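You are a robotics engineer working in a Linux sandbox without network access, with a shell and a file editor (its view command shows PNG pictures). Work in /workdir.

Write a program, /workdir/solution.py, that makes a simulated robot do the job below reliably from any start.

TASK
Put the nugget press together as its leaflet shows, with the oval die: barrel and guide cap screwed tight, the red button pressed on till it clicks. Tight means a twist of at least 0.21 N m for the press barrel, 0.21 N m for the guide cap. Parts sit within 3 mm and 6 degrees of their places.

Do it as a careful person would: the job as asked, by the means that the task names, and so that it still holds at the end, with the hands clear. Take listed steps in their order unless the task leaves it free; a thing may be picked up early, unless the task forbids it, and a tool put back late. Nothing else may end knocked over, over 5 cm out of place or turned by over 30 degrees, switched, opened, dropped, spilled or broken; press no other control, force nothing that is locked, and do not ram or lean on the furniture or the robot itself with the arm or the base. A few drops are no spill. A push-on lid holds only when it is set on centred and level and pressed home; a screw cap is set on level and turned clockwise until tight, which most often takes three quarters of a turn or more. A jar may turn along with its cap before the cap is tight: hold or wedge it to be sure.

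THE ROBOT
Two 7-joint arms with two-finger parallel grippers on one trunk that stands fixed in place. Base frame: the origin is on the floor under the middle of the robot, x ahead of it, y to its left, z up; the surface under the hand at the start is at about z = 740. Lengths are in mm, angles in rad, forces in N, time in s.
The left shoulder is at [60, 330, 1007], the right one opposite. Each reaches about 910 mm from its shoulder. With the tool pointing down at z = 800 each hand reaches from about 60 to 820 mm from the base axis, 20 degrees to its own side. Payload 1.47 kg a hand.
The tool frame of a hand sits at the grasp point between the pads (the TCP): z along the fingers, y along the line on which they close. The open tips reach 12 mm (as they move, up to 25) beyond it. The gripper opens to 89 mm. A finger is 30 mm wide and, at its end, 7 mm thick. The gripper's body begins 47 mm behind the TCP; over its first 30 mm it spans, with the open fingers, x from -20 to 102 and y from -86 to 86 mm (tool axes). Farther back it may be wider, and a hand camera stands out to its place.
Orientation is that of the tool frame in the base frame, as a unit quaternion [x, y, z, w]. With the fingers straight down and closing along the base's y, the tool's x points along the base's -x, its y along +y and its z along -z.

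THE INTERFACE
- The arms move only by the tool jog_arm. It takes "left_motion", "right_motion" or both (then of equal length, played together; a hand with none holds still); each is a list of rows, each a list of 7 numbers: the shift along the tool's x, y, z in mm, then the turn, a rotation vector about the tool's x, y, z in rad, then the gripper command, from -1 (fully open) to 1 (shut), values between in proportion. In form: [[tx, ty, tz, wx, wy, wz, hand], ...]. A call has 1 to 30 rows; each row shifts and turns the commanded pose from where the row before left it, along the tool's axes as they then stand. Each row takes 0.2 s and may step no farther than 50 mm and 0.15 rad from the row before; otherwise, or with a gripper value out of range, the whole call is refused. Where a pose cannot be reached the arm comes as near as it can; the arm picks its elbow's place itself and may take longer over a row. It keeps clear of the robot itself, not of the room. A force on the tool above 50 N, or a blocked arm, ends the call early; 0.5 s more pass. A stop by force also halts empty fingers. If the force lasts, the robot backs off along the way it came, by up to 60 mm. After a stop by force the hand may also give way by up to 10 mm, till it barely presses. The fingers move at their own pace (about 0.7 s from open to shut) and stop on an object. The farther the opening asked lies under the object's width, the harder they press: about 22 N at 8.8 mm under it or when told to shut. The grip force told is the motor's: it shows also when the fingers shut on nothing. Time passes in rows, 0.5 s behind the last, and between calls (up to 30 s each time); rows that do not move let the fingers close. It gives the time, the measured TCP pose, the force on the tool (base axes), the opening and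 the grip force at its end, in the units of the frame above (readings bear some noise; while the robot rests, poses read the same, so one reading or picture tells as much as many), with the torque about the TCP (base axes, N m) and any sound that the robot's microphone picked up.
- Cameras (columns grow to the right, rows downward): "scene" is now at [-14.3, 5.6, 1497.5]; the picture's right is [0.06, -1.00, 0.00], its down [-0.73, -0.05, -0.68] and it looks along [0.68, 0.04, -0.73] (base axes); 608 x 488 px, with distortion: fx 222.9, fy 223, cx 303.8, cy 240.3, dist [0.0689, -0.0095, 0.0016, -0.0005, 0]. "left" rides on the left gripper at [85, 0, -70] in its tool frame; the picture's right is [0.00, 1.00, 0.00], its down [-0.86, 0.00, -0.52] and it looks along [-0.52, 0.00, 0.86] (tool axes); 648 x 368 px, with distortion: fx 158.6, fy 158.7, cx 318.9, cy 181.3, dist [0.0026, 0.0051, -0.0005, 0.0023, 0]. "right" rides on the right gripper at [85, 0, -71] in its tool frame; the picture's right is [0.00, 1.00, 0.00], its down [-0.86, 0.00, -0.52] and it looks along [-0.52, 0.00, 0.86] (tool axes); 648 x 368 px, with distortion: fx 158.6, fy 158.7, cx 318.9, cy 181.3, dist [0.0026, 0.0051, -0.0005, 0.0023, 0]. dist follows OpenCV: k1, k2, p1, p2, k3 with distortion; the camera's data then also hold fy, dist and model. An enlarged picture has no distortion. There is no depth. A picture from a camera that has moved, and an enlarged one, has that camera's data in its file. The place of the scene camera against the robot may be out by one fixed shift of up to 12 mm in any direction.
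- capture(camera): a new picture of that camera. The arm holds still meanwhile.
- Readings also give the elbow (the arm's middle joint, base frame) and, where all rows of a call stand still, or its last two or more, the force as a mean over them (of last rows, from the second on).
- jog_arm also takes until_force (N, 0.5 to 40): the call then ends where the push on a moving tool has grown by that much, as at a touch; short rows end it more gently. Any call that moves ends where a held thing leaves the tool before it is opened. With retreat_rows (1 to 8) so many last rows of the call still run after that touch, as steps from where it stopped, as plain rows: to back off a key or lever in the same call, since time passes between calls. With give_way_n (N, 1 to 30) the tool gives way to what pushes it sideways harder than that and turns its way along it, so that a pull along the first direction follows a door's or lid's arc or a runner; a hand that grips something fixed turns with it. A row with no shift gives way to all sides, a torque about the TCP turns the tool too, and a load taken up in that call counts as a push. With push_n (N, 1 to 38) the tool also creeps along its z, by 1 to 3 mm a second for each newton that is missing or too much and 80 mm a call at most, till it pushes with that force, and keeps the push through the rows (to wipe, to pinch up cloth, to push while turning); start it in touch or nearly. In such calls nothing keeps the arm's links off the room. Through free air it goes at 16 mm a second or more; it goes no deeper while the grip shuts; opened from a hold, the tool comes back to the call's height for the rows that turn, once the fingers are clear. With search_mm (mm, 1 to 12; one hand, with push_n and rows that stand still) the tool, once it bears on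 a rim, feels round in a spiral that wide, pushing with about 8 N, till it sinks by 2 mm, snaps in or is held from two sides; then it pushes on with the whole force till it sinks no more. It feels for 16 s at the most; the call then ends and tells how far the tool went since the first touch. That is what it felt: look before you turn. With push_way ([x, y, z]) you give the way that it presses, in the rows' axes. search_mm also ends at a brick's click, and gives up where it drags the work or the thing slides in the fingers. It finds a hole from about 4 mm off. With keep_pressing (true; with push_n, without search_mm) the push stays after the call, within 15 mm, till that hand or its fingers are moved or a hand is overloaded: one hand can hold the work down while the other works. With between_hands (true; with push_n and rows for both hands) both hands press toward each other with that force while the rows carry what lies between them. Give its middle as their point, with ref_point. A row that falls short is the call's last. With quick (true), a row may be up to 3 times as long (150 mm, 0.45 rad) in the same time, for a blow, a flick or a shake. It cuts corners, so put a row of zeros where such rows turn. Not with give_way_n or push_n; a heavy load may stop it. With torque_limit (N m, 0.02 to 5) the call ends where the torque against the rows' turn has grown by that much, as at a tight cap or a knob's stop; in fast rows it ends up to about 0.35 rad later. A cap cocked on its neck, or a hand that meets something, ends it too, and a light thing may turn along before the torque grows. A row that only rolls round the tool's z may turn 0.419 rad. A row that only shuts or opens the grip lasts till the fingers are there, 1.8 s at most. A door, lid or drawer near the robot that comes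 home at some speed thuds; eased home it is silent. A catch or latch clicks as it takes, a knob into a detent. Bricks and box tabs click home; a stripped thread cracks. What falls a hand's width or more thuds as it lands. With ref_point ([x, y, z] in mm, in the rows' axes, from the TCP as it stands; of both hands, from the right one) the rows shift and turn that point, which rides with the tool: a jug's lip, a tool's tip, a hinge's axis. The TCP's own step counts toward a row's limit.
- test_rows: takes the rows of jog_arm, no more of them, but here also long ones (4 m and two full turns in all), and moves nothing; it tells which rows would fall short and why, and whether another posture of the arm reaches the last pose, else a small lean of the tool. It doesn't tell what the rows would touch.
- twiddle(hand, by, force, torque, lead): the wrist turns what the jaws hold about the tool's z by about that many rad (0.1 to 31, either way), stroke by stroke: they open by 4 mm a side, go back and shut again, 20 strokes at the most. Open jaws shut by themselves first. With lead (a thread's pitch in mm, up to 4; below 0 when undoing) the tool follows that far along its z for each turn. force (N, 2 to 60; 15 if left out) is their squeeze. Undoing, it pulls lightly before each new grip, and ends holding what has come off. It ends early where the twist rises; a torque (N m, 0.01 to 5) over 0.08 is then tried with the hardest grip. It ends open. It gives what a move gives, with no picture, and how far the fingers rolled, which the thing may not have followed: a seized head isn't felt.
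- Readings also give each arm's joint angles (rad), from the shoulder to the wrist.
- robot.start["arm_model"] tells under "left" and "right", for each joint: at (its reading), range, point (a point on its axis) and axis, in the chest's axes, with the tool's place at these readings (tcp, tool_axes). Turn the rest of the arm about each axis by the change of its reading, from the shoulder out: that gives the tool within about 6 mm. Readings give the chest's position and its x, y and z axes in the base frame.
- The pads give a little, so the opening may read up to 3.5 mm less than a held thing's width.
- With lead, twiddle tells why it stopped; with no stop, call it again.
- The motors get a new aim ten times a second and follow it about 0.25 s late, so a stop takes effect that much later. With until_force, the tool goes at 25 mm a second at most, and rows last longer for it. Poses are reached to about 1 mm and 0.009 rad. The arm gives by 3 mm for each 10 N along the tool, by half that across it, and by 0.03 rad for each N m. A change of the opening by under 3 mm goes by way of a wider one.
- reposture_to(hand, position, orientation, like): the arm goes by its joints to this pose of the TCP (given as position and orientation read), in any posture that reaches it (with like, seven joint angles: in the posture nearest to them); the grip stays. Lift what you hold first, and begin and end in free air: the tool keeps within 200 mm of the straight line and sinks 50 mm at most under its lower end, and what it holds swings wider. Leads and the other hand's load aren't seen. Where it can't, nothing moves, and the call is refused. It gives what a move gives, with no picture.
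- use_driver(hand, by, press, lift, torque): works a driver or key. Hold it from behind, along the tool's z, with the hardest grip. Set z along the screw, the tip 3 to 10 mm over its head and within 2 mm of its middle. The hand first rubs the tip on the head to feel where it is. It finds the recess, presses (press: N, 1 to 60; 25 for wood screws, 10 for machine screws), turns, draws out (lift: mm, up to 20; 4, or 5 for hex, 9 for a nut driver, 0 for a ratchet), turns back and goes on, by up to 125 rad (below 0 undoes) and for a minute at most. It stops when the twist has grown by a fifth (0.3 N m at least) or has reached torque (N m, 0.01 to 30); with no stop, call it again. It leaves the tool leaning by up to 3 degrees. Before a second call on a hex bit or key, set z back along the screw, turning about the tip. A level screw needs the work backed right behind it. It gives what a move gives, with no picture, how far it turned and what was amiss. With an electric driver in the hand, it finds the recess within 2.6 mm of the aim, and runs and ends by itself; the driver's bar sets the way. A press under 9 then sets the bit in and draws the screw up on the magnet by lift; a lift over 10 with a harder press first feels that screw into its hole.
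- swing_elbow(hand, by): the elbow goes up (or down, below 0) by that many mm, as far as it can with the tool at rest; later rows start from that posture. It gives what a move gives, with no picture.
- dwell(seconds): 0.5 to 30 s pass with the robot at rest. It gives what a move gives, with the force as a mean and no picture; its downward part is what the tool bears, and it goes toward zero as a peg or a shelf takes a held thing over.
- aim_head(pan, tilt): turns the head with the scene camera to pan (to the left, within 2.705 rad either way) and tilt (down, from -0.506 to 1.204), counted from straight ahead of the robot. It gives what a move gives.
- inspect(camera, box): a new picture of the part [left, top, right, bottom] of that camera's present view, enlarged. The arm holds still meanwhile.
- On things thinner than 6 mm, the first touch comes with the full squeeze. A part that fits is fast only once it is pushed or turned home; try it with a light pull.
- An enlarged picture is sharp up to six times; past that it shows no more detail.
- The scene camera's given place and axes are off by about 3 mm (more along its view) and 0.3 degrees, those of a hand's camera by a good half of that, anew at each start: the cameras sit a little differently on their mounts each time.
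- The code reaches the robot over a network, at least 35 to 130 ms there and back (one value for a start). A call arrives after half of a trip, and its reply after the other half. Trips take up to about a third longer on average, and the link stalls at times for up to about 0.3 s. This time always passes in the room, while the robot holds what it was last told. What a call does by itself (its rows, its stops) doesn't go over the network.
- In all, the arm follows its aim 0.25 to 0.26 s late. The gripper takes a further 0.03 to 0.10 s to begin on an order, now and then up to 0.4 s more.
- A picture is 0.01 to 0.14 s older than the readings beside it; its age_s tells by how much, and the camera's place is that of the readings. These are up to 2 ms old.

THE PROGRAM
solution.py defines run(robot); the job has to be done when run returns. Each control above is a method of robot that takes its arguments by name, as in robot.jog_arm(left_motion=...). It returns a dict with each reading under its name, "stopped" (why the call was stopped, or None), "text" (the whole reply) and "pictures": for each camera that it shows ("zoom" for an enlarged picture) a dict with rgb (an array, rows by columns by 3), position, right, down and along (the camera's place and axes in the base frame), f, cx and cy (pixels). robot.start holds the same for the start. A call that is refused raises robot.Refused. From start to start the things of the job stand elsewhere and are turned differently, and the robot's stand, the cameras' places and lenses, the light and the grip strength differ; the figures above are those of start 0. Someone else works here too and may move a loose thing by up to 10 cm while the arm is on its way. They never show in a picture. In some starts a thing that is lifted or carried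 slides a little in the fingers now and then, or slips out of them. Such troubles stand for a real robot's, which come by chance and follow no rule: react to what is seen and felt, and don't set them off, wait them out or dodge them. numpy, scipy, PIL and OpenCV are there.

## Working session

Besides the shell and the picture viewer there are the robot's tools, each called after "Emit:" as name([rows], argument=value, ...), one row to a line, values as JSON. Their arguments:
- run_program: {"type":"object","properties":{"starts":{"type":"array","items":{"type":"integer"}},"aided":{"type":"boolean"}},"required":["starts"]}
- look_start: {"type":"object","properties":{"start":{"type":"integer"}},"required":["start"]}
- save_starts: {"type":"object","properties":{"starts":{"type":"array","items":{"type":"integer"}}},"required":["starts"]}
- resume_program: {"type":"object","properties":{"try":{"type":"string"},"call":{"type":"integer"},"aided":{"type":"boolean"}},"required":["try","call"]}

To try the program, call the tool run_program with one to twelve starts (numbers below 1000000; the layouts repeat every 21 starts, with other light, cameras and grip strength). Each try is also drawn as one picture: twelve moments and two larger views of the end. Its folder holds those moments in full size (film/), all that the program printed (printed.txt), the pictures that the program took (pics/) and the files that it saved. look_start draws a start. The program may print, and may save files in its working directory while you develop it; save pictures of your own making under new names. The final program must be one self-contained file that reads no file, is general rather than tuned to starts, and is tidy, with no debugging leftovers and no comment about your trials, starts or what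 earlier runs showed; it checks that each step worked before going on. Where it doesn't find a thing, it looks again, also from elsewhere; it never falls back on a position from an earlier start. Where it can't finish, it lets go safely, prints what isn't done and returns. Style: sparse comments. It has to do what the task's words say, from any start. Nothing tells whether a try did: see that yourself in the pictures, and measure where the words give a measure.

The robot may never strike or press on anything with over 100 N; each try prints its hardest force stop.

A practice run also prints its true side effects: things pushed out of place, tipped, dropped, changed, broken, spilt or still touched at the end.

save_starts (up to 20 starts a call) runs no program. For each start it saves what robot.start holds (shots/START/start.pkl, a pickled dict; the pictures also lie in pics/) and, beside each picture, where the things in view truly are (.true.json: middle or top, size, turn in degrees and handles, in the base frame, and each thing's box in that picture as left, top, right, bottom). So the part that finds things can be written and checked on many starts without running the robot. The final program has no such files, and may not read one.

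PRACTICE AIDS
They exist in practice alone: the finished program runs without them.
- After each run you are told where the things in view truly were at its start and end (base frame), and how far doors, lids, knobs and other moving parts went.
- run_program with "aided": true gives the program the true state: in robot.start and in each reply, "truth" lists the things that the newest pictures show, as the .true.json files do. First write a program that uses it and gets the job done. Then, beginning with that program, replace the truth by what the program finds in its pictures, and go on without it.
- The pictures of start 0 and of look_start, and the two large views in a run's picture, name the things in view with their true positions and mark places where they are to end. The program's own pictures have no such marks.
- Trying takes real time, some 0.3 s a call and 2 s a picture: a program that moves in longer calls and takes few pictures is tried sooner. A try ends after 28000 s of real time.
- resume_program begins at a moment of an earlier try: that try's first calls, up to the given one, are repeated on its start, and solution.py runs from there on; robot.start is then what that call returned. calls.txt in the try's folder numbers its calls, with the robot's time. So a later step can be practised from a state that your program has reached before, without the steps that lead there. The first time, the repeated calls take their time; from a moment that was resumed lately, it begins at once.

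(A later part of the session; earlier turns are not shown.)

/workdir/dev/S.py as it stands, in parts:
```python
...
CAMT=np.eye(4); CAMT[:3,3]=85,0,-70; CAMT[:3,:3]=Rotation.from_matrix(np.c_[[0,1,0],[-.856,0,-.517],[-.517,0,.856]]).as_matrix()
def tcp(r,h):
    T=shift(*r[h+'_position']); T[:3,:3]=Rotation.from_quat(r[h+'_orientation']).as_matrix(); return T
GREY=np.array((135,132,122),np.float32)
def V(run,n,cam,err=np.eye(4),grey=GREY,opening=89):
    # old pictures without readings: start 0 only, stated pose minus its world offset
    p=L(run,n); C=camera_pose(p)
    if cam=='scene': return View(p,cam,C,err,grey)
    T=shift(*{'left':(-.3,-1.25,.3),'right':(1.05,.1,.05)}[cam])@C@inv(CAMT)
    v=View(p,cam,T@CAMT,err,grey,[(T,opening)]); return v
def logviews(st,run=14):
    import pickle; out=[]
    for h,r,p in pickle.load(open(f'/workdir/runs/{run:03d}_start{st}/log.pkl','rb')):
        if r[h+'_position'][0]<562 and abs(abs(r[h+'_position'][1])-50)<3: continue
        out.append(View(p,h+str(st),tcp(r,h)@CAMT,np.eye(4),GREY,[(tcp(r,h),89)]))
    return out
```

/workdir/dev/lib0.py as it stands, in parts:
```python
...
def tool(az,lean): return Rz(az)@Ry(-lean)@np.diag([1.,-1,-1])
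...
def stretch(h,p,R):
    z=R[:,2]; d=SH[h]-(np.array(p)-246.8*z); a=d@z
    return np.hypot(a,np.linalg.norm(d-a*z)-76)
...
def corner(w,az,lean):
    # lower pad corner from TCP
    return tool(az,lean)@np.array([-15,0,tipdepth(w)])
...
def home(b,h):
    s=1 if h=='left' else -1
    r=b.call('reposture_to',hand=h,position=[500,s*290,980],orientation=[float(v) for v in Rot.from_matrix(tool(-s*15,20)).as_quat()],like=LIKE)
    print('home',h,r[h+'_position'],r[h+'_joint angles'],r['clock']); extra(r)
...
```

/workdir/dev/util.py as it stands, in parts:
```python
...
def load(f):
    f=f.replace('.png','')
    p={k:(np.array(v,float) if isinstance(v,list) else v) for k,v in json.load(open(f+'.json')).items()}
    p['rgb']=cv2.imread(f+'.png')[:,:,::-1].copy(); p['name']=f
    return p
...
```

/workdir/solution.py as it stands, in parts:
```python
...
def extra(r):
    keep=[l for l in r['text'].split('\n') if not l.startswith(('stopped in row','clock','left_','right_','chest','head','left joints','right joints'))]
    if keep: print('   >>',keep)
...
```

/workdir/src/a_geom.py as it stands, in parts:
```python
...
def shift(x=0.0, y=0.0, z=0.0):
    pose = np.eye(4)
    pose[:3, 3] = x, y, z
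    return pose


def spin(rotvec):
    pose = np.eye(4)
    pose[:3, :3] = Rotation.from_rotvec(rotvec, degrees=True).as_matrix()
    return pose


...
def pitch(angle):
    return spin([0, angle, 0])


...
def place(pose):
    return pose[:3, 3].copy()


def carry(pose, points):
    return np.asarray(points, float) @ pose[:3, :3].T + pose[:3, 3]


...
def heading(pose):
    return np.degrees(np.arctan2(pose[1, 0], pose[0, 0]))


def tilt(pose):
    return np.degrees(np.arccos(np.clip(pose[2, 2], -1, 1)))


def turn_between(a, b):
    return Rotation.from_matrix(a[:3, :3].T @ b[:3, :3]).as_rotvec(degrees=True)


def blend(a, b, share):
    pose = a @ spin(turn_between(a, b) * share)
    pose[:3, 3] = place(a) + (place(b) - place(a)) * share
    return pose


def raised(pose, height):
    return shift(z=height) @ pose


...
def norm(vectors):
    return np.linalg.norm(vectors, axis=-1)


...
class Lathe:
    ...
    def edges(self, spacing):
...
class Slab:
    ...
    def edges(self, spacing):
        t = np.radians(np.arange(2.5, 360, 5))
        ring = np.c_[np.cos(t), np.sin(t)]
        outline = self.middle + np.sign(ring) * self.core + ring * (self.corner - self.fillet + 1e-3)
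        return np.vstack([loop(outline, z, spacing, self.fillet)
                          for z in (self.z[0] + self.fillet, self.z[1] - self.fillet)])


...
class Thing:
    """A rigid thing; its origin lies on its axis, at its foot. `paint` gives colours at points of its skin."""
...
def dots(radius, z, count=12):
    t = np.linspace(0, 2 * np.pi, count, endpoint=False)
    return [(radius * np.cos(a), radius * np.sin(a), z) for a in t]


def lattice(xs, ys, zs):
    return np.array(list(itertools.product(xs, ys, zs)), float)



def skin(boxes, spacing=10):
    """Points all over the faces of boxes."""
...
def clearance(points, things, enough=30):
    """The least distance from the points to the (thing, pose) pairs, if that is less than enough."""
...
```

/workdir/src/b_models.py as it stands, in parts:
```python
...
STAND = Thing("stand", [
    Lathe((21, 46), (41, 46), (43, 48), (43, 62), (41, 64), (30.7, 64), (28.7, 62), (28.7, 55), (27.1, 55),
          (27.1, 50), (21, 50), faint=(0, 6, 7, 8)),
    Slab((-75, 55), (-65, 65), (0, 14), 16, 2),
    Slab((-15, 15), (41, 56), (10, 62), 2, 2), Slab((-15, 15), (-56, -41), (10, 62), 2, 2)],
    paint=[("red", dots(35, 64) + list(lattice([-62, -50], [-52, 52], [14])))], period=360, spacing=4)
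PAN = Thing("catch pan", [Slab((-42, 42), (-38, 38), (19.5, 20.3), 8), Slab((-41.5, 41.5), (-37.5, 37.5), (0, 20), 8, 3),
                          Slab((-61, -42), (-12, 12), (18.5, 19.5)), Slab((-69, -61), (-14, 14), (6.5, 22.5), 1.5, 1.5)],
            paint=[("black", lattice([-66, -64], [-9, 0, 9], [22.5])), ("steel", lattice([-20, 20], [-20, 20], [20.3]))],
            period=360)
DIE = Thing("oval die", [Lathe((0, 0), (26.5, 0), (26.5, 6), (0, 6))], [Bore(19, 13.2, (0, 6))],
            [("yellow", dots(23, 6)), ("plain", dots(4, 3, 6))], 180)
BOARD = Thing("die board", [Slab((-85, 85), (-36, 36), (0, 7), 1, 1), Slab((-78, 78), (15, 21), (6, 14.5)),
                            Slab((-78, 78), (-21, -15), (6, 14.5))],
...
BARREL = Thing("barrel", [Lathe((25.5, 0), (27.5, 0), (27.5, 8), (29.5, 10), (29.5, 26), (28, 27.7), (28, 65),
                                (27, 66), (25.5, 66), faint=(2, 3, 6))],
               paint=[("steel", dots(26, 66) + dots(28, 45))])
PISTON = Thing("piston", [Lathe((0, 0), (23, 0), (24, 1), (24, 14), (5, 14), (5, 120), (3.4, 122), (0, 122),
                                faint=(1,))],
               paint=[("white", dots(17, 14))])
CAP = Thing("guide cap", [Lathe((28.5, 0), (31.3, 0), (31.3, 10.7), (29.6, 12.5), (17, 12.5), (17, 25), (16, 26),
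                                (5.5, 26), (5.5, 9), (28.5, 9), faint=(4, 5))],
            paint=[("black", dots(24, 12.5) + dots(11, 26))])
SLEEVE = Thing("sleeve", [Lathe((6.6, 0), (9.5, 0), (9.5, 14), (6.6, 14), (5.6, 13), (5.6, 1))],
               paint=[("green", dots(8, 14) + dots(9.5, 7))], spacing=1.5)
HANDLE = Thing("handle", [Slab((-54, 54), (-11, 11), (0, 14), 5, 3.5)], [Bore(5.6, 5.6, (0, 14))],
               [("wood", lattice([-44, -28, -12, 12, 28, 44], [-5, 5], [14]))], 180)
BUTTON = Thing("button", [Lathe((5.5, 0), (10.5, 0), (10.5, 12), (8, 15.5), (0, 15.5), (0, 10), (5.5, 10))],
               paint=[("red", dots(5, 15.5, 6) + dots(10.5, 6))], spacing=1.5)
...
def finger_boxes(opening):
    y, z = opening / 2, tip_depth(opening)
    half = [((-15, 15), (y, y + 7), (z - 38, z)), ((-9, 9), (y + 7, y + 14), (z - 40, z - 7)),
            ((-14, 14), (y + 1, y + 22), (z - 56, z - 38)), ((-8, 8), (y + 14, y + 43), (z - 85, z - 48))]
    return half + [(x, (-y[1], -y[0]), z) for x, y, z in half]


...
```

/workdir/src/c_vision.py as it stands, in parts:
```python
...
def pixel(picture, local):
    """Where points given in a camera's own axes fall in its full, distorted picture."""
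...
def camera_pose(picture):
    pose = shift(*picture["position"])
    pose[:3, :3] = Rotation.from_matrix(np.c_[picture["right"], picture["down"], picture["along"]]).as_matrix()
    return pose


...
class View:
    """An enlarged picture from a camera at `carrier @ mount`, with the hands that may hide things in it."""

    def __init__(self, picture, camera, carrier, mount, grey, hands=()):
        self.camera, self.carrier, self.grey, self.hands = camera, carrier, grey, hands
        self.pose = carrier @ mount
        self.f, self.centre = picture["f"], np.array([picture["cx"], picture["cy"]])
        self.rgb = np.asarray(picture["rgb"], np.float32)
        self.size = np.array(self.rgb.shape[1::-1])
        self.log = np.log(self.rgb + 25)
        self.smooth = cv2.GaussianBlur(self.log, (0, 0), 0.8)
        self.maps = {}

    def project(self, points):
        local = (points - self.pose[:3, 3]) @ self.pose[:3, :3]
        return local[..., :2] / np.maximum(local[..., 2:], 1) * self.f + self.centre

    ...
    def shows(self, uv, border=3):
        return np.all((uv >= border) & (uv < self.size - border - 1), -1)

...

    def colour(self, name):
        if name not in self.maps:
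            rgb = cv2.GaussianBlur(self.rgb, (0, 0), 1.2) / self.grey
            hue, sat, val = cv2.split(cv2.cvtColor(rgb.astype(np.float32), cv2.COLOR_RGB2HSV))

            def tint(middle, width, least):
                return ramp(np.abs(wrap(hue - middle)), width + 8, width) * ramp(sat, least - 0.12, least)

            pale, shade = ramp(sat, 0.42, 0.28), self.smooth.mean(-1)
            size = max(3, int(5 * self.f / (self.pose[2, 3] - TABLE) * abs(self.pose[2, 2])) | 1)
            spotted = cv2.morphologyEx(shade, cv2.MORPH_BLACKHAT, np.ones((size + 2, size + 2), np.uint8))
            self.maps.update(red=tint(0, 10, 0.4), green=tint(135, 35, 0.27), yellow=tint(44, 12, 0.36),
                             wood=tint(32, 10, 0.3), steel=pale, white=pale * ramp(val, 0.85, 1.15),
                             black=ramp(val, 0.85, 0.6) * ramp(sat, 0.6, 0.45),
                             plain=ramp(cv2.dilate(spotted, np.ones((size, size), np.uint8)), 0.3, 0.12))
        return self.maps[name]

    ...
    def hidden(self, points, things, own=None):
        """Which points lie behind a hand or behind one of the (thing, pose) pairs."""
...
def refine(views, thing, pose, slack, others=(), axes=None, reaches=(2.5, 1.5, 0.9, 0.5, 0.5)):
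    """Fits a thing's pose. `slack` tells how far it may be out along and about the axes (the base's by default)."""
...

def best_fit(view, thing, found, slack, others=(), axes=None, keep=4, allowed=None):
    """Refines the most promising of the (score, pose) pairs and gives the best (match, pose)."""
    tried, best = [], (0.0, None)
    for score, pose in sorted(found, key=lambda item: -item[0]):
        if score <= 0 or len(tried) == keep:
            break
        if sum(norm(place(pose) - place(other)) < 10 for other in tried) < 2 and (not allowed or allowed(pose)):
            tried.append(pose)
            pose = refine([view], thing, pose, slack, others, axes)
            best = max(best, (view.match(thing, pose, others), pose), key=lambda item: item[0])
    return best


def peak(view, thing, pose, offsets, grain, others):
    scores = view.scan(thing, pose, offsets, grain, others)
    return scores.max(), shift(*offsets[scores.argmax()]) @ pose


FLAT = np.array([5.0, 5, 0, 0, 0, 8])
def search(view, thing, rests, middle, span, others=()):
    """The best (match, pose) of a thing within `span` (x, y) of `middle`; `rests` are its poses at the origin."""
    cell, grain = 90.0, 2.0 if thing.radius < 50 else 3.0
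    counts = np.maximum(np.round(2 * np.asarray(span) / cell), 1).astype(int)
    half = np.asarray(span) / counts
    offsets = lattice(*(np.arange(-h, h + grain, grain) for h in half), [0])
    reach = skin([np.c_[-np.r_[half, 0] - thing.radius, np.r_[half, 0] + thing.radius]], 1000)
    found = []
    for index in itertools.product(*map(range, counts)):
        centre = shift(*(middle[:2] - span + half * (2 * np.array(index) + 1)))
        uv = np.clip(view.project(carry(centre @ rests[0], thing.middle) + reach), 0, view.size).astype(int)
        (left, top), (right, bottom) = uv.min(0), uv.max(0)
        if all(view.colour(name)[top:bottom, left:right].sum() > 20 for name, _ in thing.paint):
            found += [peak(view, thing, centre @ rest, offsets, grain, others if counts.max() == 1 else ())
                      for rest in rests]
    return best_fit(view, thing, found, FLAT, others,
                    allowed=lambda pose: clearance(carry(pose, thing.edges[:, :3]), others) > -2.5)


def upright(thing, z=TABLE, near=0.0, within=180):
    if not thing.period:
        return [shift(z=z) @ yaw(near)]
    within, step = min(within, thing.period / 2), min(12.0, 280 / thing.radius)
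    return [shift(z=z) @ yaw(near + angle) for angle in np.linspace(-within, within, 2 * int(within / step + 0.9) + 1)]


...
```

View /tmp/m.png

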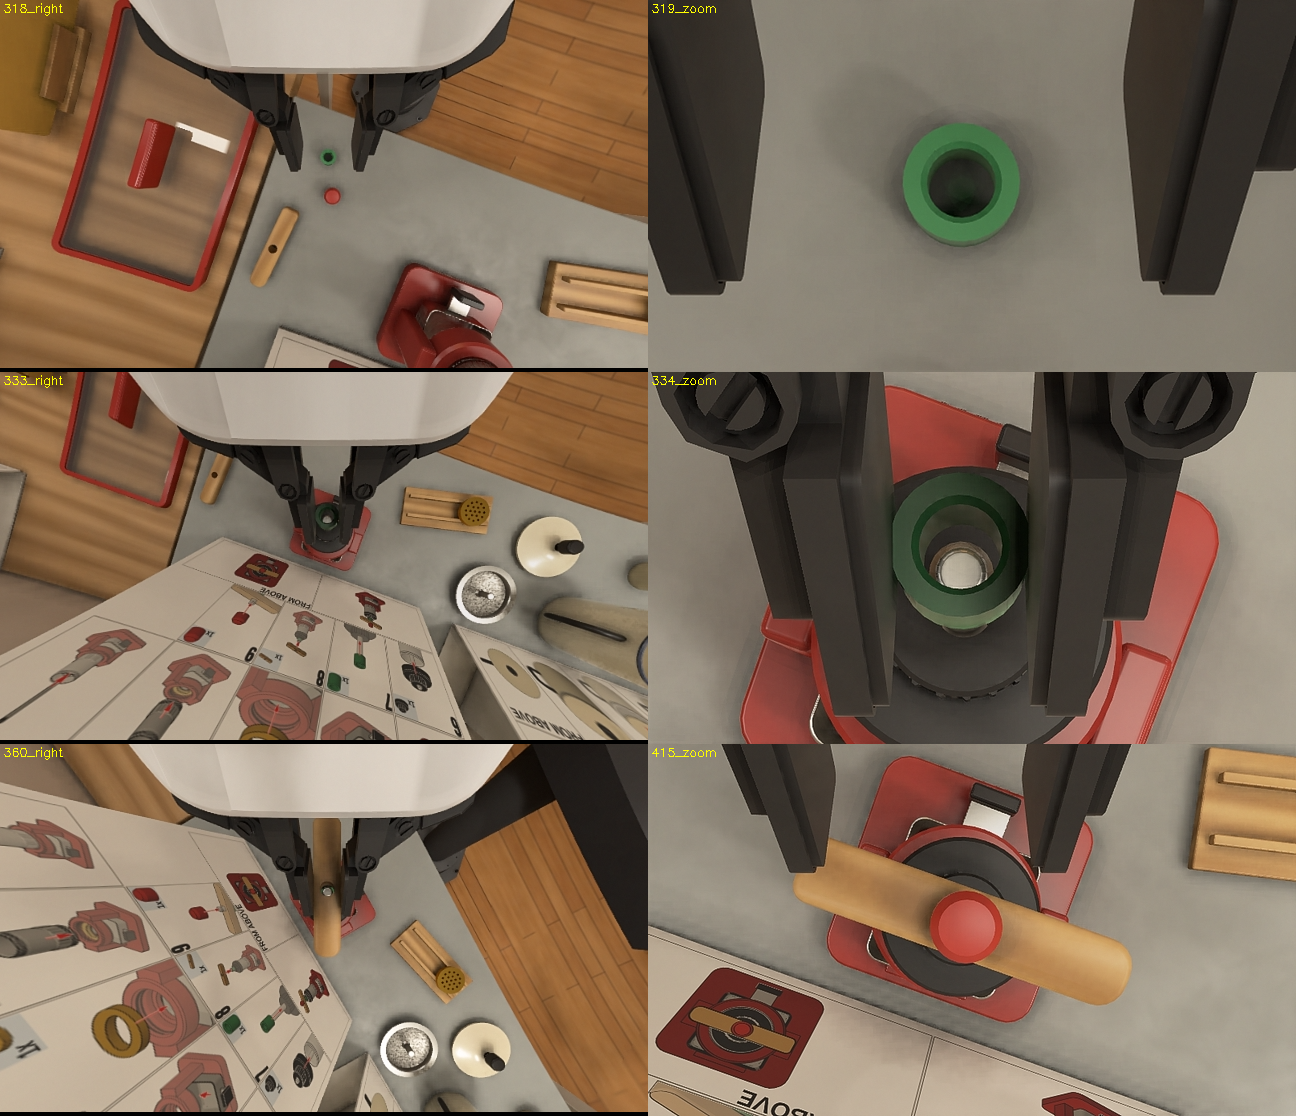

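```bash
cd /workdir; cat > /tmp/a.py <<'E'
import sys; sys.path.insert(0,'/workdir/dev')
from S import *
import pickle
for s in range(0,20,3):
    st=pickle.load(open(f'shots/{s}/start.pkl','rb'))
    if s==0: print(st.keys()); print({k:(v if k!='rgb' else v.shape) for k,v in st['pictures']['left'].items()})
    print(s,st['chest position'],st['chest axes'][0],st['head pan, tilt'],[ (c,round(p['f'])) for c,p in st['pictures'].items()], place(inv(tcp(st,'left'))@camera_pose(st['pictures']['left'])))
from lib0 import stretch,tool,corner
for ys in (-70,-20,30,80,130):
    for h,az in (('left',-90),('right',90)):
        print(ys,h,[[int(stretch(h,np.array([723,ys,z])-corner(22,az,l),tool(az,l))) for z in (894,928)] for l in (35,45,55,65)])
E
python /tmp/a.py
```

```text
dict_keys(['stopped', 'text', 'clock', 'left_position', 'left_orientation', 'left_contact_force', 'left_wrist_torque', 'left_grip_width', 'left_grip_force', 'left_joint angles', 'left_elbow', 'right_position', 'right_orientation', 'right_contact_force', 'right_wrist_torque', 'right_grip_width', 'right_grip_force', 'right_joint angles', 'right_elbow', 'chest position', 'chest axes', 'head pan, tilt', 'pictures', 'arm_model'])
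{'position': array([ 360.5,  127.2, 1088.8]), 'right': array([-0.,  1., -0.]), 'down': array([0.86, 0.  , 0.52]), 'along': array([ 0.52,  0.  , -0.86]), 'f': 158.6, 'cx': 318.9, 'cy': 181.3, 'fy': 158.7, 'dist': array([ 0.  ,  0.01, -0.  ,  0.  ,  0.  ]), 'model': 'radial', 'age_s': 0.106, 'rgb': (368, 648, 3)}
0 [0.1, -0.0, 1007.0] [1.0, 0.0004, 0.0] [0.065, 0.819] [('scene', 223), ('right', 159), ('left', 159)] [ 84.9   1.2 -70.2]
3 [0.0, -0.0, 1007.1] [1.0, 0.0004, 0.0] [0.045, 0.833] [('scene', 260), ('right', 159), ('left', 159)] [ 86.1  -1.  -70. ]
6 [-0.1, 0.1, 1006.9] [1.0, 0.0004, 0.0] [0.031, 0.836] [('scene', 276), ('right', 159), ('left', 159)] [ 85.5  -1.4 -69.9]
9 [-0.1, -0.0, 1007.1] [1.0, 0.0004, 0.0] [0.209, 0.983] [('scene', 275), ('right', 159), ('left', 159)] [ 86.2  -0.4 -69.8]
12 [0.2, -0.1, 1007.1] [1.0, 0.0004, 0.0] [-0.047, 0.85] [('scene', 242), ('right', 159), ('left', 159)] [ 84.    0.6 -69.8]
15 [-0.1, 0.1, 1007.1] [1.0, 0.0004, 0.0] [0.035, 0.827] [('scene', 244), ('right', 159), ('left', 159)] [ 84.2  -0.8 -69.7]
18 [-0.1, 0.0, 1007.0] [1.0, 0.0004, 0.0] [0.038, 0.824] [('scene', 260), ('right', 159), ('left', 159)] [ 86.3  -1.  -69.8]
-70 left [[644, 651], [628, 633], [616, 619], [608, 609]]
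-70 right [[607, 614], [597, 603], [590, 594], [587, 589]]
-20 left [[628, 634], [614, 619], [603, 606], [597, 598]]
-20 right [[617, 624], [605, 610], [596, 599], [591, 592]]
30 left [[615, 622], [603, 608], [594, 598], [590, 591]]
30 right [[631, 637], [616, 621], [605, 609], [598, 600]]
80 left [[605, 612], [596, 602], [590, 593], [587, 588]]
80 right [[648, 654], [631, 636], [619, 622], [610, 611]]
130 left [[600, 607], [593, 599], [589, 593], [588, 590]]
130 right [[668, 674], [650, 654], [635, 638], [626, 627]]
```

```bash
cd /workdir; cat > src/d_motion.py <<'E'


# ---------------------------------------------------------------- moving

class Trouble(Exception):
    """A step did not go as planned."""


def leaning(azimuth, lean):
    """The tool's axes with the fingers leaning toward the azimuth and the camera on the far side."""
    return yaw(azimuth) @ pitch(-lean) @ np.diag([1.0, -1, -1, 1])


def stretch(side, tool):
    """The distance from the shoulder to the wrist; the arm is straight at 649."""
    along = tool[:3, 2]
    arm = np.array([60, 330 * SIDE[side], 1007]) - place(tool) + 246.8 * along
    return np.hypot(arm @ along, norm(np.cross(arm, along)) - 76)


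def paced(poses, speed, turn):
    """Poses along a line of poses, at most `speed` and `turn` apart, easing in and out."""
    along = np.cumsum([0] + [max(norm(place(b) - place(a)) / speed, norm(turn_between(a, b)) / turn, 1e-6)
                             for a, b in zip(poses, poses[1:])])
    ticks = np.arange(1, np.ceil(along[-1]) + 3)
    steps = np.minimum(np.minimum(ticks, ticks[::-1]), 3)
    at = np.interp(np.cumsum(steps) / steps.sum() * along[-1], along, np.arange(len(poses)))
    legs = np.minimum(at.astype(int), len(poses) - 2)
    return [blend(poses[leg], poses[leg + 1], value - leg) for leg, value in zip(legs, at)]


def overpass(start, goal, body, things, floor, margin=16):
    """The lowest way from above the start to above the goal on which the body's points clear all things."""
    count = 2 + int(max(norm(place(goal)[:2] - place(start)[:2]) / 15, norm(turn_between(start, goal)) / 6))
    path = [blend(start, goal, share) for share in np.linspace(0, 1, count)]
    outlines = [carry(pose, thing.edges[:, :3]) for thing, pose in things]
    boxes = [(points.min(0) - margin, points.max(0) + margin) for points in outlines]
    heights = []
    for tool in path:
        points = carry(tool, body)
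        rise = floor - points[:, 2].min()
        for low, high in boxes:
            over = points[np.all((points[:, :2] > low[:2]) & (points[:, :2] < high[:2]), 1), 2]
            rise = max(rise, high[2] - over.min(initial=np.inf))
        heights.append(tool[2, 3] + rise)
    heights[0], heights[-1] = max(heights[0], start[2, 3]), max(heights[-1], goal[2, 3])
    heights = np.minimum(np.maximum.accumulate(heights), np.maximum.accumulate(heights[::-1])[::-1])
    apart = np.abs(np.subtract.outer(np.arange(count), np.arange(count)))
    heights = np.max(heights - 22 * np.maximum(apart - 1, 0), 1)
    return [raised(tool, height - tool[2, 3]) for tool, height in zip(path, heights)]


class Rig:
    """The robot with its latest readings and what is known about its cameras."""

    def __init__(self, robot):
        self.robot, self.readings = robot, robot.start
        self.hands = {side: Hand(self, side) for side in SIDE}
        self.lenses = dict(robot.start["pictures"])
        self.mounts = {side: inv(hand.pose) @ camera_pose(self.lenses[side]) for side, hand in self.hands.items()}
        self.mounts["scene"] = np.eye(4)
        self.greys = {}

    def call(self, control, **arguments):
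        try:
            reply = getattr(self.robot, control)(**arguments)
        except self.robot.Refused as refusal:
            raise Trouble(f"{control} was refused: {refusal}") from refusal
        if "left_position" in reply:
            self.readings = reply
        return reply

    def aim_head(self, pan, down):
        self.call("aim_head", pan=float(np.radians(pan)), tilt=float(np.radians(down)))
        self.lenses["scene"] = self.call("capture", camera="scene")["pictures"]["scene"]

    def view(self, camera, point, radius):
        """An enlarged picture of what lies within the radius of a point."""
        self.call("dwell", seconds=0.6)
        hand, lens = self.hands.get(camera), self.lenses[camera]
        carrier = hand.pose if hand else camera_pose(lens)
        local = carry(inv(carrier @ self.mounts[camera]), point) + radius * np.array([[-1, -1, 0], [1, 1, 0]])
        local[:, 2] = np.maximum(local[:, 2], norm(local[:, :2]) / 2.5)
        corners, size = pixel(lens, local), np.array(lens["rgb"].shape[1::-1])
        half = np.clip(np.max(np.ptp(corners, axis=0) / size), 1 / 6, 1) * size / 2
        centre = np.clip(corners.mean(0), half, size - half)
        box = [int(value) for value in (*(centre - half), *(centre + half))]
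        picture = self.call("inspect", camera=camera, box=box)["pictures"]["zoom"]
        view = View(picture, camera, carrier, self.mounts[camera], [(carrier, hand.width)] if hand else [])
        view.grey = self.greys.setdefault(camera, view.table_colour(point))
        return view


class Hand:
    def __init__(self, rig, side):
        self.rig, self.side = rig, side
        self.opening, self.load, self.parked = 89.0, None, False
        self.home = shift(400, 480 * SIDE[side], 1000) @ leaning(-15 * SIDE[side], 20)

    def read(self, name):
        return np.array(self.rig.readings[f"{self.side}_{name}"], float)

    @property
    def pose(self):
        return shift(*self.read("position")) @ spin(Rotation.from_quat(self.read("orientation")).as_rotvec(degrees=True))

    @property
    def width(self):
        return float(self.read("grip_width"))

    @property
    def push(self):
        """How hard the hand presses down."""
        return float(self.read("contact_force")[2])

    def rows(self, path):
        grip = 1 - 2 * self.opening / 89
        return [[float(value) for value in (*place(inv(a) @ b), *np.radians(turn_between(a, b)), grip)]
                for a, b in zip([self.pose, *path], path)]

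    def follow(self, path, **options):
        """Goes through the poses, a row each; gives why it was stopped, if it was."""
        rows = self.rows([*path, path[-1]])
        for first in range(0, len(rows), 30):
            reply = self.rig.call("jog_arm", **{f"{self.side}_motion": rows[first:first + 30]}, **options)
            self.parked = False
            if self.load and self.width < 0.6 * self.load.part.width:
                raise Trouble(f"the {self.load.part.thing.name} slipped out of the fingers")
            if "out of reach" in reply["text"] and norm(place(self.pose) - place(path[-1])) > 6:
                raise Trouble(f"the {self.side} hand fell short")
            if reply["stopped"]:
                return reply["stopped"]
        return None

    def move(self, *legs, speed=30):
        """Goes through free air; each leg is a list of poses."""
        path = [self.pose]
        for leg in legs:
            if norm(place(leg[-1]) - place(path[-1])) > 1 or norm(turn_between(path[-1], leg[-1])) > 0.5:
                path += paced([path[-1], *leg], speed, 7)
        why = self.follow(path)
        if why:
            raise Trouble(f"the {self.side} hand was stopped: {why}")

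    def feel(self, *poses, force=3.0, speed=4):
        """Goes slowly and stops at a touch; tells whether the way was free."""
        return not self.follow(paced([self.pose, *poses], speed, 3), until_force=force)

    def settle(self, goal):
        for _ in range(4):
            if norm(place(goal) - place(self.pose)) < 0.55 and norm(turn_between(self.pose, goal)) < 0.7:
                break
            self.follow(paced([self.pose, blend(self.pose, goal, 0.8)], 4, 3))

    def grip(self, opening):
        if opening != self.opening:
            self.opening = opening
            self.rig.call("jog_arm", **{f"{self.side}_motion": self.rows([self.pose])})

    def travel(self, goal, things):
        """Goes up, over all things and down to the goal."""
        body = skin(finger_boxes(self.width) + PALM + CAMERA_AND_WRIST, 20)
        if self.load:
            body = np.vstack([body, carry(self.load.pose, skin([self.load.part.thing.box], 15))])
        path = overpass(self.pose, goal, body, things, TABLE + (16 if self.load else 85))
        self.move(path[:1], path, [goal], speed=20 if self.load else 35)

    def reaches(self, poses):
        reply = self.rig.call("test_rows", **{f"{self.side}_motion": self.rows(poses)})
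        print("TEST", reply["text"])
        return "short" not in reply["text"]

    def take_posture(self):
        """Goes home by the joints, elbow up and wrist in the middle of its roll."""
        self.rig.call("reposture_to", hand=self.side, position=place(self.home).tolist(),
                      orientation=Rotation.from_matrix(self.home[:3, :3]).as_quat().tolist(),
                      like=[0.19, -0.3, 0.0, 2.4, 0.2, 0.5, -0.3])
        self.parked = True

    def park(self, things):
        if not self.parked:
            self.travel(self.home, things)
            self.take_posture()

    def view(self, point, radius):
        return self.rig.view(self.side, point, radius)
E
python - <<'E'
import re
s=open('/workdir/src/c_vision.py').read()
s=s.replace('''    def __init__(self, picture, camera, carrier, mount, grey, hands=()):
        self.camera, self.carrier, self.grey, self.hands = camera, carrier, grey, hands
''','''    def __init__(self, picture, camera, carrier, mount, hands=()):
        self.camera, self.carrier, self.hands, self.grey = camera, carrier, hands, None
''')
s=s.replace('''    def colour(self, name):
''','''    def table_colour(self, point):
        """The colour of the grey table round a point, to which all other colours are referred."""
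        points = lattice(np.arange(-140, 100, 8), np.arange(-200, 201, 8), [0]) + [*point[:2], TABLE]
        uv = self.project(points[~self.hidden(points, ())])
        colours = self.rgb[tuple(uv[self.shows(uv)].astype(int).T[::-1])]
        if len(colours) < 20:
            colours = self.rgb[::8, ::8].reshape(-1, 3)
        saturation = np.ptp(colours, axis=1) / (colours.max(1) + 1)
        return np.median(colours[saturation <= np.median(saturation)], 0) + 1

    def colour(self, name):
''')
open('/workdir/src/c_vision.py','w').write(s)
s=open('/workdir/dev/S.py').read()
s=s.replace("if cam=='scene': return View(p,cam,C,err,grey)","if cam=='scene':\n        v=View(p,cam,C,err); v.grey=grey; return v")
s=s.replace("v=View(p,cam,T@CAMT,err,grey,[(T,opening)]); return v","v=View(p,cam,T@CAMT,err,[(T,opening)]); v.grey=grey; return v")
s=s.replace("np.eye(4),GREY,[(tcp(r,h),89)]))","np.eye(4),[(tcp(r,h),89)])); out[-1].grey=GREY")
open('/workdir/dev/S.py','w').write(s)
E
python - <<'E'
import json
t=json.load(open('/workdir/shots/0/pics/000_scene.true.json'))
print(type(t)); 
for x in (t if isinstance(t,list) else t['things'] if 'things' in t else t.values()): print(x)
E
```

```text
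<class 'dict'>
{'name': 'catch pan', 'centre': [722.0, -132.0, 751.0], 'size': [76.0, 111.0, 23.0], 'yaw': -93.0, 'tilt': 0, 'foot_top_z': [740.0, 763.0], 'box': [335, 225, 352, 244]}
{'name': 'oval die', 'centre': [608.0, 189.0, 758.0], 'size': [53.0, 53.0, 6.0], 'yaw': -57.0, 'tilt': 0, 'foot_top_z': [755.0, 761.0], 'box': [264, 244, 277, 255]}
{'name': 'press piston', 'centre': [735.0, 253.0, 801.0], 'size': [48.0, 48.0, 122.0], 'yaw': -86.0, 'tilt': 0, 'foot_top_z': [740.0, 862.0]}
{'name': 'portion sleeve', 'centre': [559.0, -181.0, 747.0], 'size': [19.0, 18.0, 14.0], 'yaw': 176.0, 'tilt': 0, 'foot_top_z': [740.0, 754.0], 'box': [355, 261, 360, 267]}
{'name': 'press handle', 'centre': [691.0, -207.0, 747.0], 'size': [108.0, 22.0, 14.0], 'yaw': -6.0, 'tilt': 0, 'foot_top_z': [740.0, 754.0], 'box': [358, 232, 363, 251]}
{'name': 'press barrel', 'centre': [704.0, 158.0, 773.0], 'size': [59.0, 59.0, 66.0], 'yaw': -88.0, 'tilt': 0, 'foot_top_z': [740.0, 806.0], 'box': [274, 230, 287, 241]}
{'name': 'guide cap', 'centre': [584.0, -89.0, 753.0], 'size': [63.0, 63.0, 26.0], 'yaw': 85.0, 'tilt': 0, 'foot_top_z': [740.0, 766.0], 'box': [328, 252, 342, 265]}
{'name': 'handle button', 'centre': [603.0, -159.0, 748.0], 'size': [21.0, 21.0, 16.0], 'yaw': 33.0, 'tilt': 0, 'foot_top_z': [740.0, 756.0], 'box': [349, 253, 354, 259]}
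{'name': 'die board', 'centre': [598.0, 231.0, 747.0], 'size': [170.0, 72.0, 15.0], 'yaw': -77.0, 'tilt': 0, 'foot_top_z': [740.0, 755.0], 'box': [241, 244, 281, 263]}
{'name': 'noodle die', 'centre': [588.0, 272.0, 758.0], 'size': [53.0, 53.0, 6.0], 'yaw': -77.0, 'tilt': 0, 'foot_top_z': [755.0, 761.0], 'box': [244, 247, 257, 257]}
{'name': 'nugget press stand', 'centre': [713.0, 30.0, 772.0], 'size': [130.0, 130.0, 64.0], 'yaw': -90.0, 'tilt': 0, 'foot_top_z': [740.0, 804.0], 'box': [294, 219, 322, 247]}
{'name': 'party box cover', 'centre': [628.0, -372.0, 757.0], 'size': [313.0, 183.0, 34.0], 'yaw': 0.0, 'tilt': 0, 'foot_top_z': [740.0, 774.0], 'handles': [[628.0, -372.0, 764.0]], 'box': [374, 227, 436, 288]}
{'name': 'enamel pot cover', 'centre': [598.0, 440.0, 761.0], 'size': [116.0, 116.0, 42.0], 'yaw': -90.0, 'tilt': 0, 'foot_top_z': [740.0, 782.0], 'box': [198, 240, 227, 262]}
```

```bash
cd /workdir; cat > src/e_bench.py <<'E'


# ---------------------------------------------------------------- finding things

LOOSE = [DIE, NOODLE_DIE, BOARD, BARREL, PISTON, CAP, PAN, SLEEVE, HANDLE, BUTTON]


def rests(thing):
    """The poses, at the origin, in which a thing may stand."""
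    on_board = upright(thing, TABLE + BOARD.high[2]) if thing in (DIE, NOODLE_DIE) else []
    return upright(thing) + on_board


class Bench:
    """Knows where things are, and looks for them."""

    def __init__(self, rig):
        self.rig, self.poses = rig, {}

    def things(self, *but):
        return [(thing, pose) for thing, pose in self.poses.items() if thing not in but]

    def park(self, but=None):
        for hand in self.rig.hands.values():
            if hand is not but:
                hand.park(self.things())

    def find_stand(self):
        for head, y in ((None, 0), ((0, 48), 0), ((25, 48), 350), ((-25, 48), -350)):
            if head:
                self.rig.aim_head(*head)
            middle = np.array([700, y, TABLE + 30])
            view = self.rig.view("scene", middle, 240)
            match, pose = search(view, STAND, upright(STAND, within=30), middle, (160, 260))
            print("stand", round(match, 2), pose is not None and show(pose), view.grey)  # DBG
            if match > 0.4:
                self.poses[STAND] = pose
                return
        raise Trouble("the stand is not to be seen")

    def survey(self, wanted):
        """Looks over the table with the scene camera."""
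        middles = [carry(self.poses[STAND], [-75, y, 10]) for y in (135, -135)]
        views = [self.rig.view("scene", middle, 170) for middle in middles]
        for thing in wanted:
            self.poses.pop(thing, None)
        for thing in wanted:
            match, pose = max((search(view, thing, rests(thing), middle, (175, 170), self.things())
                               for view, middle in zip(views, middles)), key=lambda item: item[0])
            print("survey", thing.name, round(match, 2), pose is not None and show(pose), cpu())  # DBG
            if match > 0.4:
                self.poses[thing] = pose

    def viewpoints(self, side):
        """Poses from which a hand sees the stand from above and aslant, from as far round as it reaches."""
        ring, points = place(self.poses[STAND]), []
        for back, lean, order in ((100, 45, 1), (10, 33, -1)):
            tools = [shift(*ring) @ yaw(azimuth) @ shift(-back, 0, 170) @ leaning(0, lean)
                     for azimuth in range(-60, 61, 10)]
            tools = [tool for tool in tools if stretch(side, tool) < 622]
            points += (tools[:1] + tools[1:][-1:])[::order]
        return points

    def calibrate(self):
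        """Measures the stand's place and the hand cameras' mounts, and corrects the scene camera by them."""
        rough, sightings = self.poses[STAND], {}
        for hand in self.rig.hands.values():
            for tool in self.viewpoints(hand.side):
                hand.travel(tool, self.things())
                view = hand.view(carry(rough, [-10, 0, 40]), 80)
                starts = [peak(view, STAND, raised(rough, z), spread(22, 22, 0, 1.5), 1.5, ())[1] for z in (-4, 0, 4)]
                match, pose = best_of(view, STAND, starts, [5, 5, 5, 0.3, 0.3, 2])
                print("calib", hand.side, round(match, 2), show(pose), view.grey)  # DBG
                if match > 0.4:
                    sightings[view] = pose
            hand.park(self.things())
        if any(sum(view.camera == side for view in sightings) < 2 for side in SIDE):
            raise Trouble("the hand cameras do not see the stand well")
        stand = calibrate(sightings, STAND, rough, self.rig.mounts)
        error = shift(*(place(stand) - place(rough)))
        self.poses = {thing: error @ pose for thing, pose in self.things(STAND)} | {STAND: stand}
        scene = camera_pose(self.rig.lenses["scene"])
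        self.rig.mounts["scene"] = inv(scene) @ error @ scene @ self.rig.mounts["scene"]
        print("calibrated", show(stand), [round(view.match(STAND, stand), 2) for view in sightings], cpu())  # DBG
        print("mounts", [place(self.rig.mounts[side]) for side in SIDE], place(error))  # DBG
E
python - <<'E'
s=open('/workdir/src/c_vision.py').read()
a=s.index('def best_fit'); b=s.index('def peak')
s=s[:a]+'''def best_of(view, thing, starts, slack, others=(), axes=None):
    """Refines each of the starting poses and gives the best (match, pose)."""
    poses = [refine([view], thing, pose, slack, others, axes) for pose in starts]
    return max(((view.match(thing, pose, others), pose) for pose in poses), key=lambda item: item[0],
               default=(0.0, None))


def spread(x, y, z, grain):
    return lattice(*(grain * np.arange(-np.ceil(half / grain), np.ceil(half / grain) + 1) for half in (x, y, z)))


'''+s[b:]
s=s.replace('''    offsets = lattice(*(np.arange(-h, h + grain, grain) for h in half), [0])
''','''    offsets = spread(*half, 0, grain)
''')
s=s.replace('''    return best_fit(view, thing, found, FLAT, others,
                    allowed=lambda pose: clearance(carry(pose, thing.edges[:, :3]), others) > -2.5)
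''','''    starts = []
    for score, pose in sorted(found, key=lambda item: -item[0]):
        crowded = sum(norm(place(pose)[:2] - place(other)[:2]) < 10 for other in starts) >= 3
        if score > 0 and len(starts) < 5 and not crowded and clearance(carry(pose, thing.edges[:, :3]), others) > -2.5:
            starts.append(pose)
    return best_of(view, thing, starts, FLAT, others)
''')
open('/workdir/src/c_vision.py','w').write(s)
s=open('/workdir/src/b_models.py').read()
s=s.replace('BOARD = Thing','''NOODLE_DIE = Thing("noodle die", DIE.solids, paint=[("yellow", dots(23, 6))])
BOARD = Thing''')
open('/workdir/src/b_models.py','w').write(s)
E
cat > dev/hooks.py <<'E'


# ---- dev hooks
import pickle, time
np.set_printoptions(precision=1, suppress=True, linewidth=200)
def show(pose): return np.r_[place(pose), heading(pose), tilt(pose)]
def cpu(): return 'cpu %.0f' % time.process_time()
LOG = []
_view = Rig.view
def _logged(self, camera, point, radius):
    v = _view(self, camera, point, radius)
    b = globals().get('BENCH')
    LOG.append(dict(n=CALLS[0], camera=camera, carrier=v.carrier, mount=self.mounts[camera].copy(), hands=v.hands, grey=v.grey, f=v.f, cx=v.centre[0], cy=v.centre[1],
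                    point=point, truth=LAST[0].get('truth'), poses={t.name: p.copy() for t, p in b.poses.items()} if b else {},
                    load=[(h.load.part.thing.name, h.pose @ h.load.pose) for h in self.hands.values() if h.load]))
    pickle.dump(LOG, open('log.pkl', 'wb'))
    if LOUD: print('   #%d view %s' % (CALLS[0], camera))
    return v
Rig.view = _logged
CALLS, LAST, LOUD = [0], [None], False
_call = Rig.call
def _counted(self, control, **a):
    r = _call(self, control, **a); CALLS[0] += 1; LAST[0] = r
    if 'out of reach' in r.get('text', ''): print('   #%d' % CALLS[0], [l for l in r['text'].split('\n') if 'reach' in l])
    if r.get('heard'): print('   #%d heard' % CALLS[0], r['heard'])
    return r
Rig.call = _counted
_binit = Bench.__init__
def _keep(self, rig):
    global BENCH
    _binit(self, rig); BENCH = self
Bench.__init__ = _keep
def true(*words):
    for t in (LAST[0].get('truth') or []):
        if any(w.split()[-1] == t['name'].split()[-1] and w.split()[0] in t['name'] for w in words): print('      true', t['name'], t['centre'], t['yaw'], t['tilt'], t['foot_top_z'])
E
cat > build.sh <<'E'
#!/bin/bash
# build.sh dev [extra.py] | final
cd /workdir
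if [ "$1" = final ]; then cat src/*.py | grep -v '# DBG$' > solution.py
else cat src/*.py dev/hooks.py $2 > solution.py; fi
python -m py_compile solution.py && wc -l solution.py
E
chmod +x build.sh
cat > dev/t2.py <<'E'
def run(robot):
    rig=Rig(robot); bench=Bench(rig)
    for hand in rig.hands.values():
        hand.take_posture(); print(hand.read('position'), hand.read('joint angles'))
    bench.find_stand(); bench.survey(LOOSE); bench.calibrate()
    for t,p in bench.things(): print(t.name, show(p))
    h=rig.hands['left']
    h.reaches([shift(600,100,900)@leaning(0,30), shift(700,100,900)@leaning(20,30)])
    h.reaches([shift(600,100,900)@leaning(0,30), shift(900,100,900)@leaning(20,30), shift(600,100,900)@leaning(0,30)])
    print(LAST[0].keys(), CALLS, rig.readings['clock'])
E
./build.sh dev dev/t2.py
```

```text
895 solution.py
```

Emit:
run_program(starts=[0,9], aided=true)

```text
start 0: the program ran to its end; ended at 129 s after 38 calls; force stops 0; side effects: none; picture: runs/015_start0/film.png
truly, at the start (base frame, mm): catch pan middle [722.0, -132.0, 751.0], turned -93.0 degrees; oval die middle [608.0, 189.0, 758.0], turned -57.0 degrees; press piston middle [735.0, 253.0, 801.0], turned -86.0 degrees; portion sleeve middle [559.0, -181.0, 747.0], turned 176.0 degrees; press handle middle [691.0, -207.0, 747.0], turned -6.0 degrees; press barrel middle [704.0, 158.0, 773.0], turned -88.0 degrees; guide cap middle [584.0, -89.0, 753.0], turned 85.0 degrees; handle button middle [603.0, -159.0, 748.0], turned 33.0 degrees; die board middle [598.0, 231.0, 747.0], turned -77.0 degrees; noodle die middle [588.0, 272.0, 758.0], turned -77.0 degrees; nugget press stand middle [713.0, 30.0, 772.0], turned -90.0 degrees; party box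 cover middle [628.0, -372.0, 757.0], turned 0.0 degrees; enamel pot cover middle [598.0, 440.0, 761.0], turned -90.0 degrees
truly, at the end (base frame, mm): catch pan middle [722.0, -132.0, 751.0], turned -93.0 degrees; oval die middle [608.0, 189.0, 758.0], turned -57.0 degrees; press piston middle [735.0, 253.0, 801.0], turned -86.0 degrees; portion sleeve middle [559.0, -181.0, 747.0], turned 176.0 degrees; press handle middle [691.0, -207.0, 747.0], turned -6.0 degrees; press barrel middle [704.0, 158.0, 773.0], turned -88.0 degrees; guide cap middle [584.0, -89.0, 753.0], turned 85.0 degrees; handle button middle [603.0, -159.0, 748.0], turned 33.0 degrees; gold divider middle [568.0, -507.0, 768.0], turned -90.0 degrees; gold divider middle [568.0, -537.0, 768.0], turned -90.0 degrees; divider holder middle [568.0, -522.0, 749.0], turned -90.0 degrees; enamel pot cover middle [598.0, 440.0, 761.0], turned -90.0 degrees; charcoal cartridge middle [588.0, 630.0, 761.0], turned -90.0 degrees; party box cover middle [628.0, -372.0, 757.0], turned 0.0 degrees; noodle die middle [588.0, 272.0, 758.0], turned -77.0 degrees; oil filter pot middle [723.0, 525.0, 790.0], turned -90.0 degrees
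[399.7 480.3 999.6] [-0.1 -0.6 -0.4  2.5  0.   0.9 -0.7]
[ 399.8 -479.7 1000. ] [-0.1 -0.6 -0.4  2.5  0.   0.9 -0.7]
stand 0.74 [729.4  31.7 740.    0.6   0. ] [148. 142. 124.]
survey oval die 0.9 [612.7 191.1 754.5 -56.5   0. ] cpu 34
survey noodle die 0.85 [612.6 191.1 754.5  -0.    0. ] cpu 36
survey die board 0.34 [600.5 232.4 740.  -75.    0. ] cpu 49
survey barrel 0.56 [709.4 160.2 740.   -0.    0. ] cpu 53
survey piston 0.71 [739.9 256.8 740.   -0.    0. ] cpu 56
survey guide cap 0.76 [589.3 -88.8 740.   -0.    0. ] cpu 60
survey catch pan 0.62 [ 742.1 -133.9  740.    -2.7    0. ] cpu 105
survey sleeve 0.75 [ 563.7 -181.9  740.     0.     0. ] cpu 106
survey handle 0.63 [ 698.1 -207.9  740.    -5.7    0. ] cpu 113
survey button 0.86 [ 607.9 -159.9  740.     0.     0. ] cpu 114
calib left 0.8 [722.2  26.3 736.9  -0.    0.2] [129. 128. 117.]
calib left 0.79 [726.7  30.2 736.9  -0.    0.1] [129. 128. 117.]
calib left 0.86 [726.3  29.6 736.3  -0.    0.2] [129. 128. 117.]
calib left 0.77 [721.7  27.4 736.6   0.1   0.1] [129. 128. 117.]
calib right 0.8 [724.8  27.9 736.9   0.1   0.1] [126. 120. 107.]
calib right 0.81 [725.   32.8 736.8   0.1   0.3] [126. 120. 107.]
calib right 0.88 [724.8  31.6 736.5   0.1   0.2] [126. 120. 107.]
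calib right 0.82 [724.9  28.6 736.1  -0.    0.2] [126. 120. 107.]
calibrated [722.9  30.3 740.   -0.1   0. ] [0.8, 0.79, 0.86, 0.67, 0.77, 0.76, 0.87, 0.77] cpu 134
mounts [array([ 85.1,  -0.7, -74.4]), array([ 86.4,  -1.8, -74.1])] [-6.6 -1.5  0. ]
oval die [606.1 189.6 754.5 -56.5   0. ]
noodle die [606.1 189.6 754.5  -0.    0. ]
barrel [702.8 158.7 740.   -0.    0. ]
piston [733.3 255.3 740.   -0.    0. ]
guide cap [582.7 -90.3 740.   -0.    0. ]
catch pan [ 735.5 -135.3  740.    -2.7    0. ]
sleeve [ 557.1 -183.3  740.     0.     0. ]
handle [ 691.5 -209.4  740.    -5.7    0. ]
button [ 601.3 -161.4  740.     0.     0. ]
stand [722.9  30.3 740.   -0.1   0. ]
TEST every row is in reach
TEST left hand would fall short: row 2, 3 (row 2: the arm is stretched; short by 59.0 mm and 0.07 rad; another posture of the arm reaches the last pose)
dict_keys(['stopped', 'text', 'left hand would fall short', 'truth', 'pictures']) [38] 125.2

start 9: the program ran to its end; ended at 131 s after 38 calls; force stops 0; side effects: none; picture: runs/015_start9/film.png
truly, at the start (base frame, mm): catch pan middle [685.0, -130.0, 751.0], turned -68.0 degrees; oval die middle [598.0, 137.0, 758.0], turned -70.0 degrees; press piston middle [721.0, 251.0, 801.0], turned -75.0 degrees; portion sleeve middle [546.0, 39.0, 747.0], turned 1.0 degrees; press handle middle [638.0, -231.0, 747.0], turned -170.0 degrees; press barrel middle [715.0, 157.0, 773.0], turned 0.0 degrees; guide cap middle [544.0, -158.0, 753.0], turned -96.0 degrees; handle button middle [590.0, -75.0, 748.0], turned 100.0 degrees; charcoal cartridge middle [588.0, 630.0, 761.0], turned -90.0 degrees; filter bowl middle [723.0, 697.0, 772.0], turned -90.0 degrees; enamel pot cover middle [598.0, 440.0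, 761.0], turned -90.0 degrees; oil filter pot middle [723.0, 525.0, 790.0], turned -90.0 degrees; party box cover middle [628.0, -372.0, 757.0], turned 0.0 degrees
truly, at the end (base frame, mm): catch pan middle [685.0, -130.0, 751.0], turned -68.0 degrees; oval die middle [598.0, 137.0, 758.0], turned -70.0 degrees; press piston middle [721.0, 251.0, 801.0], turned -75.0 degrees; portion sleeve middle [546.0, 39.0, 747.0], turned 1.0 degrees; press handle middle [638.0, -231.0, 747.0], turned -170.0 degrees; press barrel middle [715.0, 157.0, 773.0], turned 0.0 degrees; guide cap middle [544.0, -158.0, 753.0], turned -96.0 degrees; handle button middle [590.0, -75.0, 748.0], turned 100.0 degrees; gold divider middle [568.0, -507.0, 768.0], turned -90.0 degrees; gold divider middle [568.0, -537.0, 768.0], turned -90.0 degrees; divider holder middle [568.0, -522.0, 749.0], turned -90.0 degrees; enamel pot cover middle [598.0, 440.0, 761.0], turned -90.0 degrees; charcoal cartridge middle [588.0, 630.0, 761.0], turned -90.0 degrees; party box cover middle [628.0, -372.0, 757.0], turned 0.0 degrees; oil filter pot middle [723.0, 525.0, 790.0], turned -90.0 degrees; noodle die middle [598.0, 223.0, 758.0], turned -90.0 degrees
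[399.8 480.1 999.8] [-0.1 -0.6 -0.4  2.5 -0.   0.9 -0.7]
[ 399.9 -480.4 1000. ] [-0.1 -0.6 -0.4  2.5  0.   0.9 -0.7]
stand 0.69 [727.9  31.2 740.    0.1   0. ] [144. 141. 132.]
survey oval die 0.89 [602.4 139.3 754.5 -70.1   0. ] cpu 36
survey noodle die 0.81 [602.3 139.2 754.5   0.    0. ] cpu 37
survey die board 0.28 [ 621.6 -265.   740.    -0.1    0. ] cpu 50
survey barrel 0.33 [717.  156.6 740.    0.    0. ] cpu 55
survey piston 0.74 [726.1 253.5 740.   -0.    0. ] cpu 57
survey guide cap 0.77 [ 547.  -158.6  740.     0.     0. ] cpu 60
survey catch pan 0.54 [ 700.2 -124.9  740.    21.3    0. ] cpu 106
survey sleeve 0.67 [548.9  40.  740.    0.    0. ] cpu 106
survey handle 0.61 [ 693.5 -265.7  740.     0.     0. ] cpu 114
survey button 0.83 [593.  -74.7 740.    0.    0. ] cpu 115
calib left 0.79 [724.6  28.4 740.1   0.2   0.3] [150. 148. 137.]
calib left 0.77 [724.6  32.1 740.3   0.1   0.1] [150. 148. 137.]
calib left 0.85 [724.9  32.2 739.7   0.1   0.2] [150. 148. 137.]
calib left 0.74 [724.6  28.2 739.6   0.2   0.1] [150. 148. 137.]
calib right 0.78 [722.5  31.6 740.7  -0.1   0.1] [128. 121. 112.]
calib right 0.79 [722.4  29.9 740.6  -0.2   0.1] [128. 121. 112.]
calib right 0.89 [722.   29.8 741.   -0.1   0.1] [128. 121. 112.]
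calib right 0.82 [722.6  31.1 741.1  -0.1   0.2] [128. 121. 112.]
calibrated [723.1  30.3 740.   -0.1   0. ] [0.79, 0.75, 0.83, 0.72, 0.76, 0.56, 0.89, 0.82] cpu 133
mounts [array([ 84.2,   0.8, -71.6]), array([ 84.6,   0.7, -68.8])] [-4.7 -0.9 -0. ]
oval die [597.7 138.5 754.5 -70.1   0. ]
noodle die [597.6 138.4 754.5   0.    0. ]
piston [721.4 252.6 740.   -0.    0. ]
guide cap [ 542.2 -159.4  740.     0.     0. ]
catch pan [ 695.5 -125.7  740.    21.3    0. ]
sleeve [544.2  39.1 740.    0.    0. ]
handle [ 688.8 -266.6  740.     0.     0. ]
button [588.3 -75.6 740.    0.    0. ]
stand [723.1  30.3 740.   -0.1   0. ]
TEST every row is in reach
TEST left hand would fall short: row 2, 3 (row 2: the arm is stretched; short by 61.0 mm and 0.07 rad; another posture of the arm reaches the last pose)
dict_keys(['stopped', 'text', 'left hand would fall short', 'truth', 'pictures']) [38] 127.6
```

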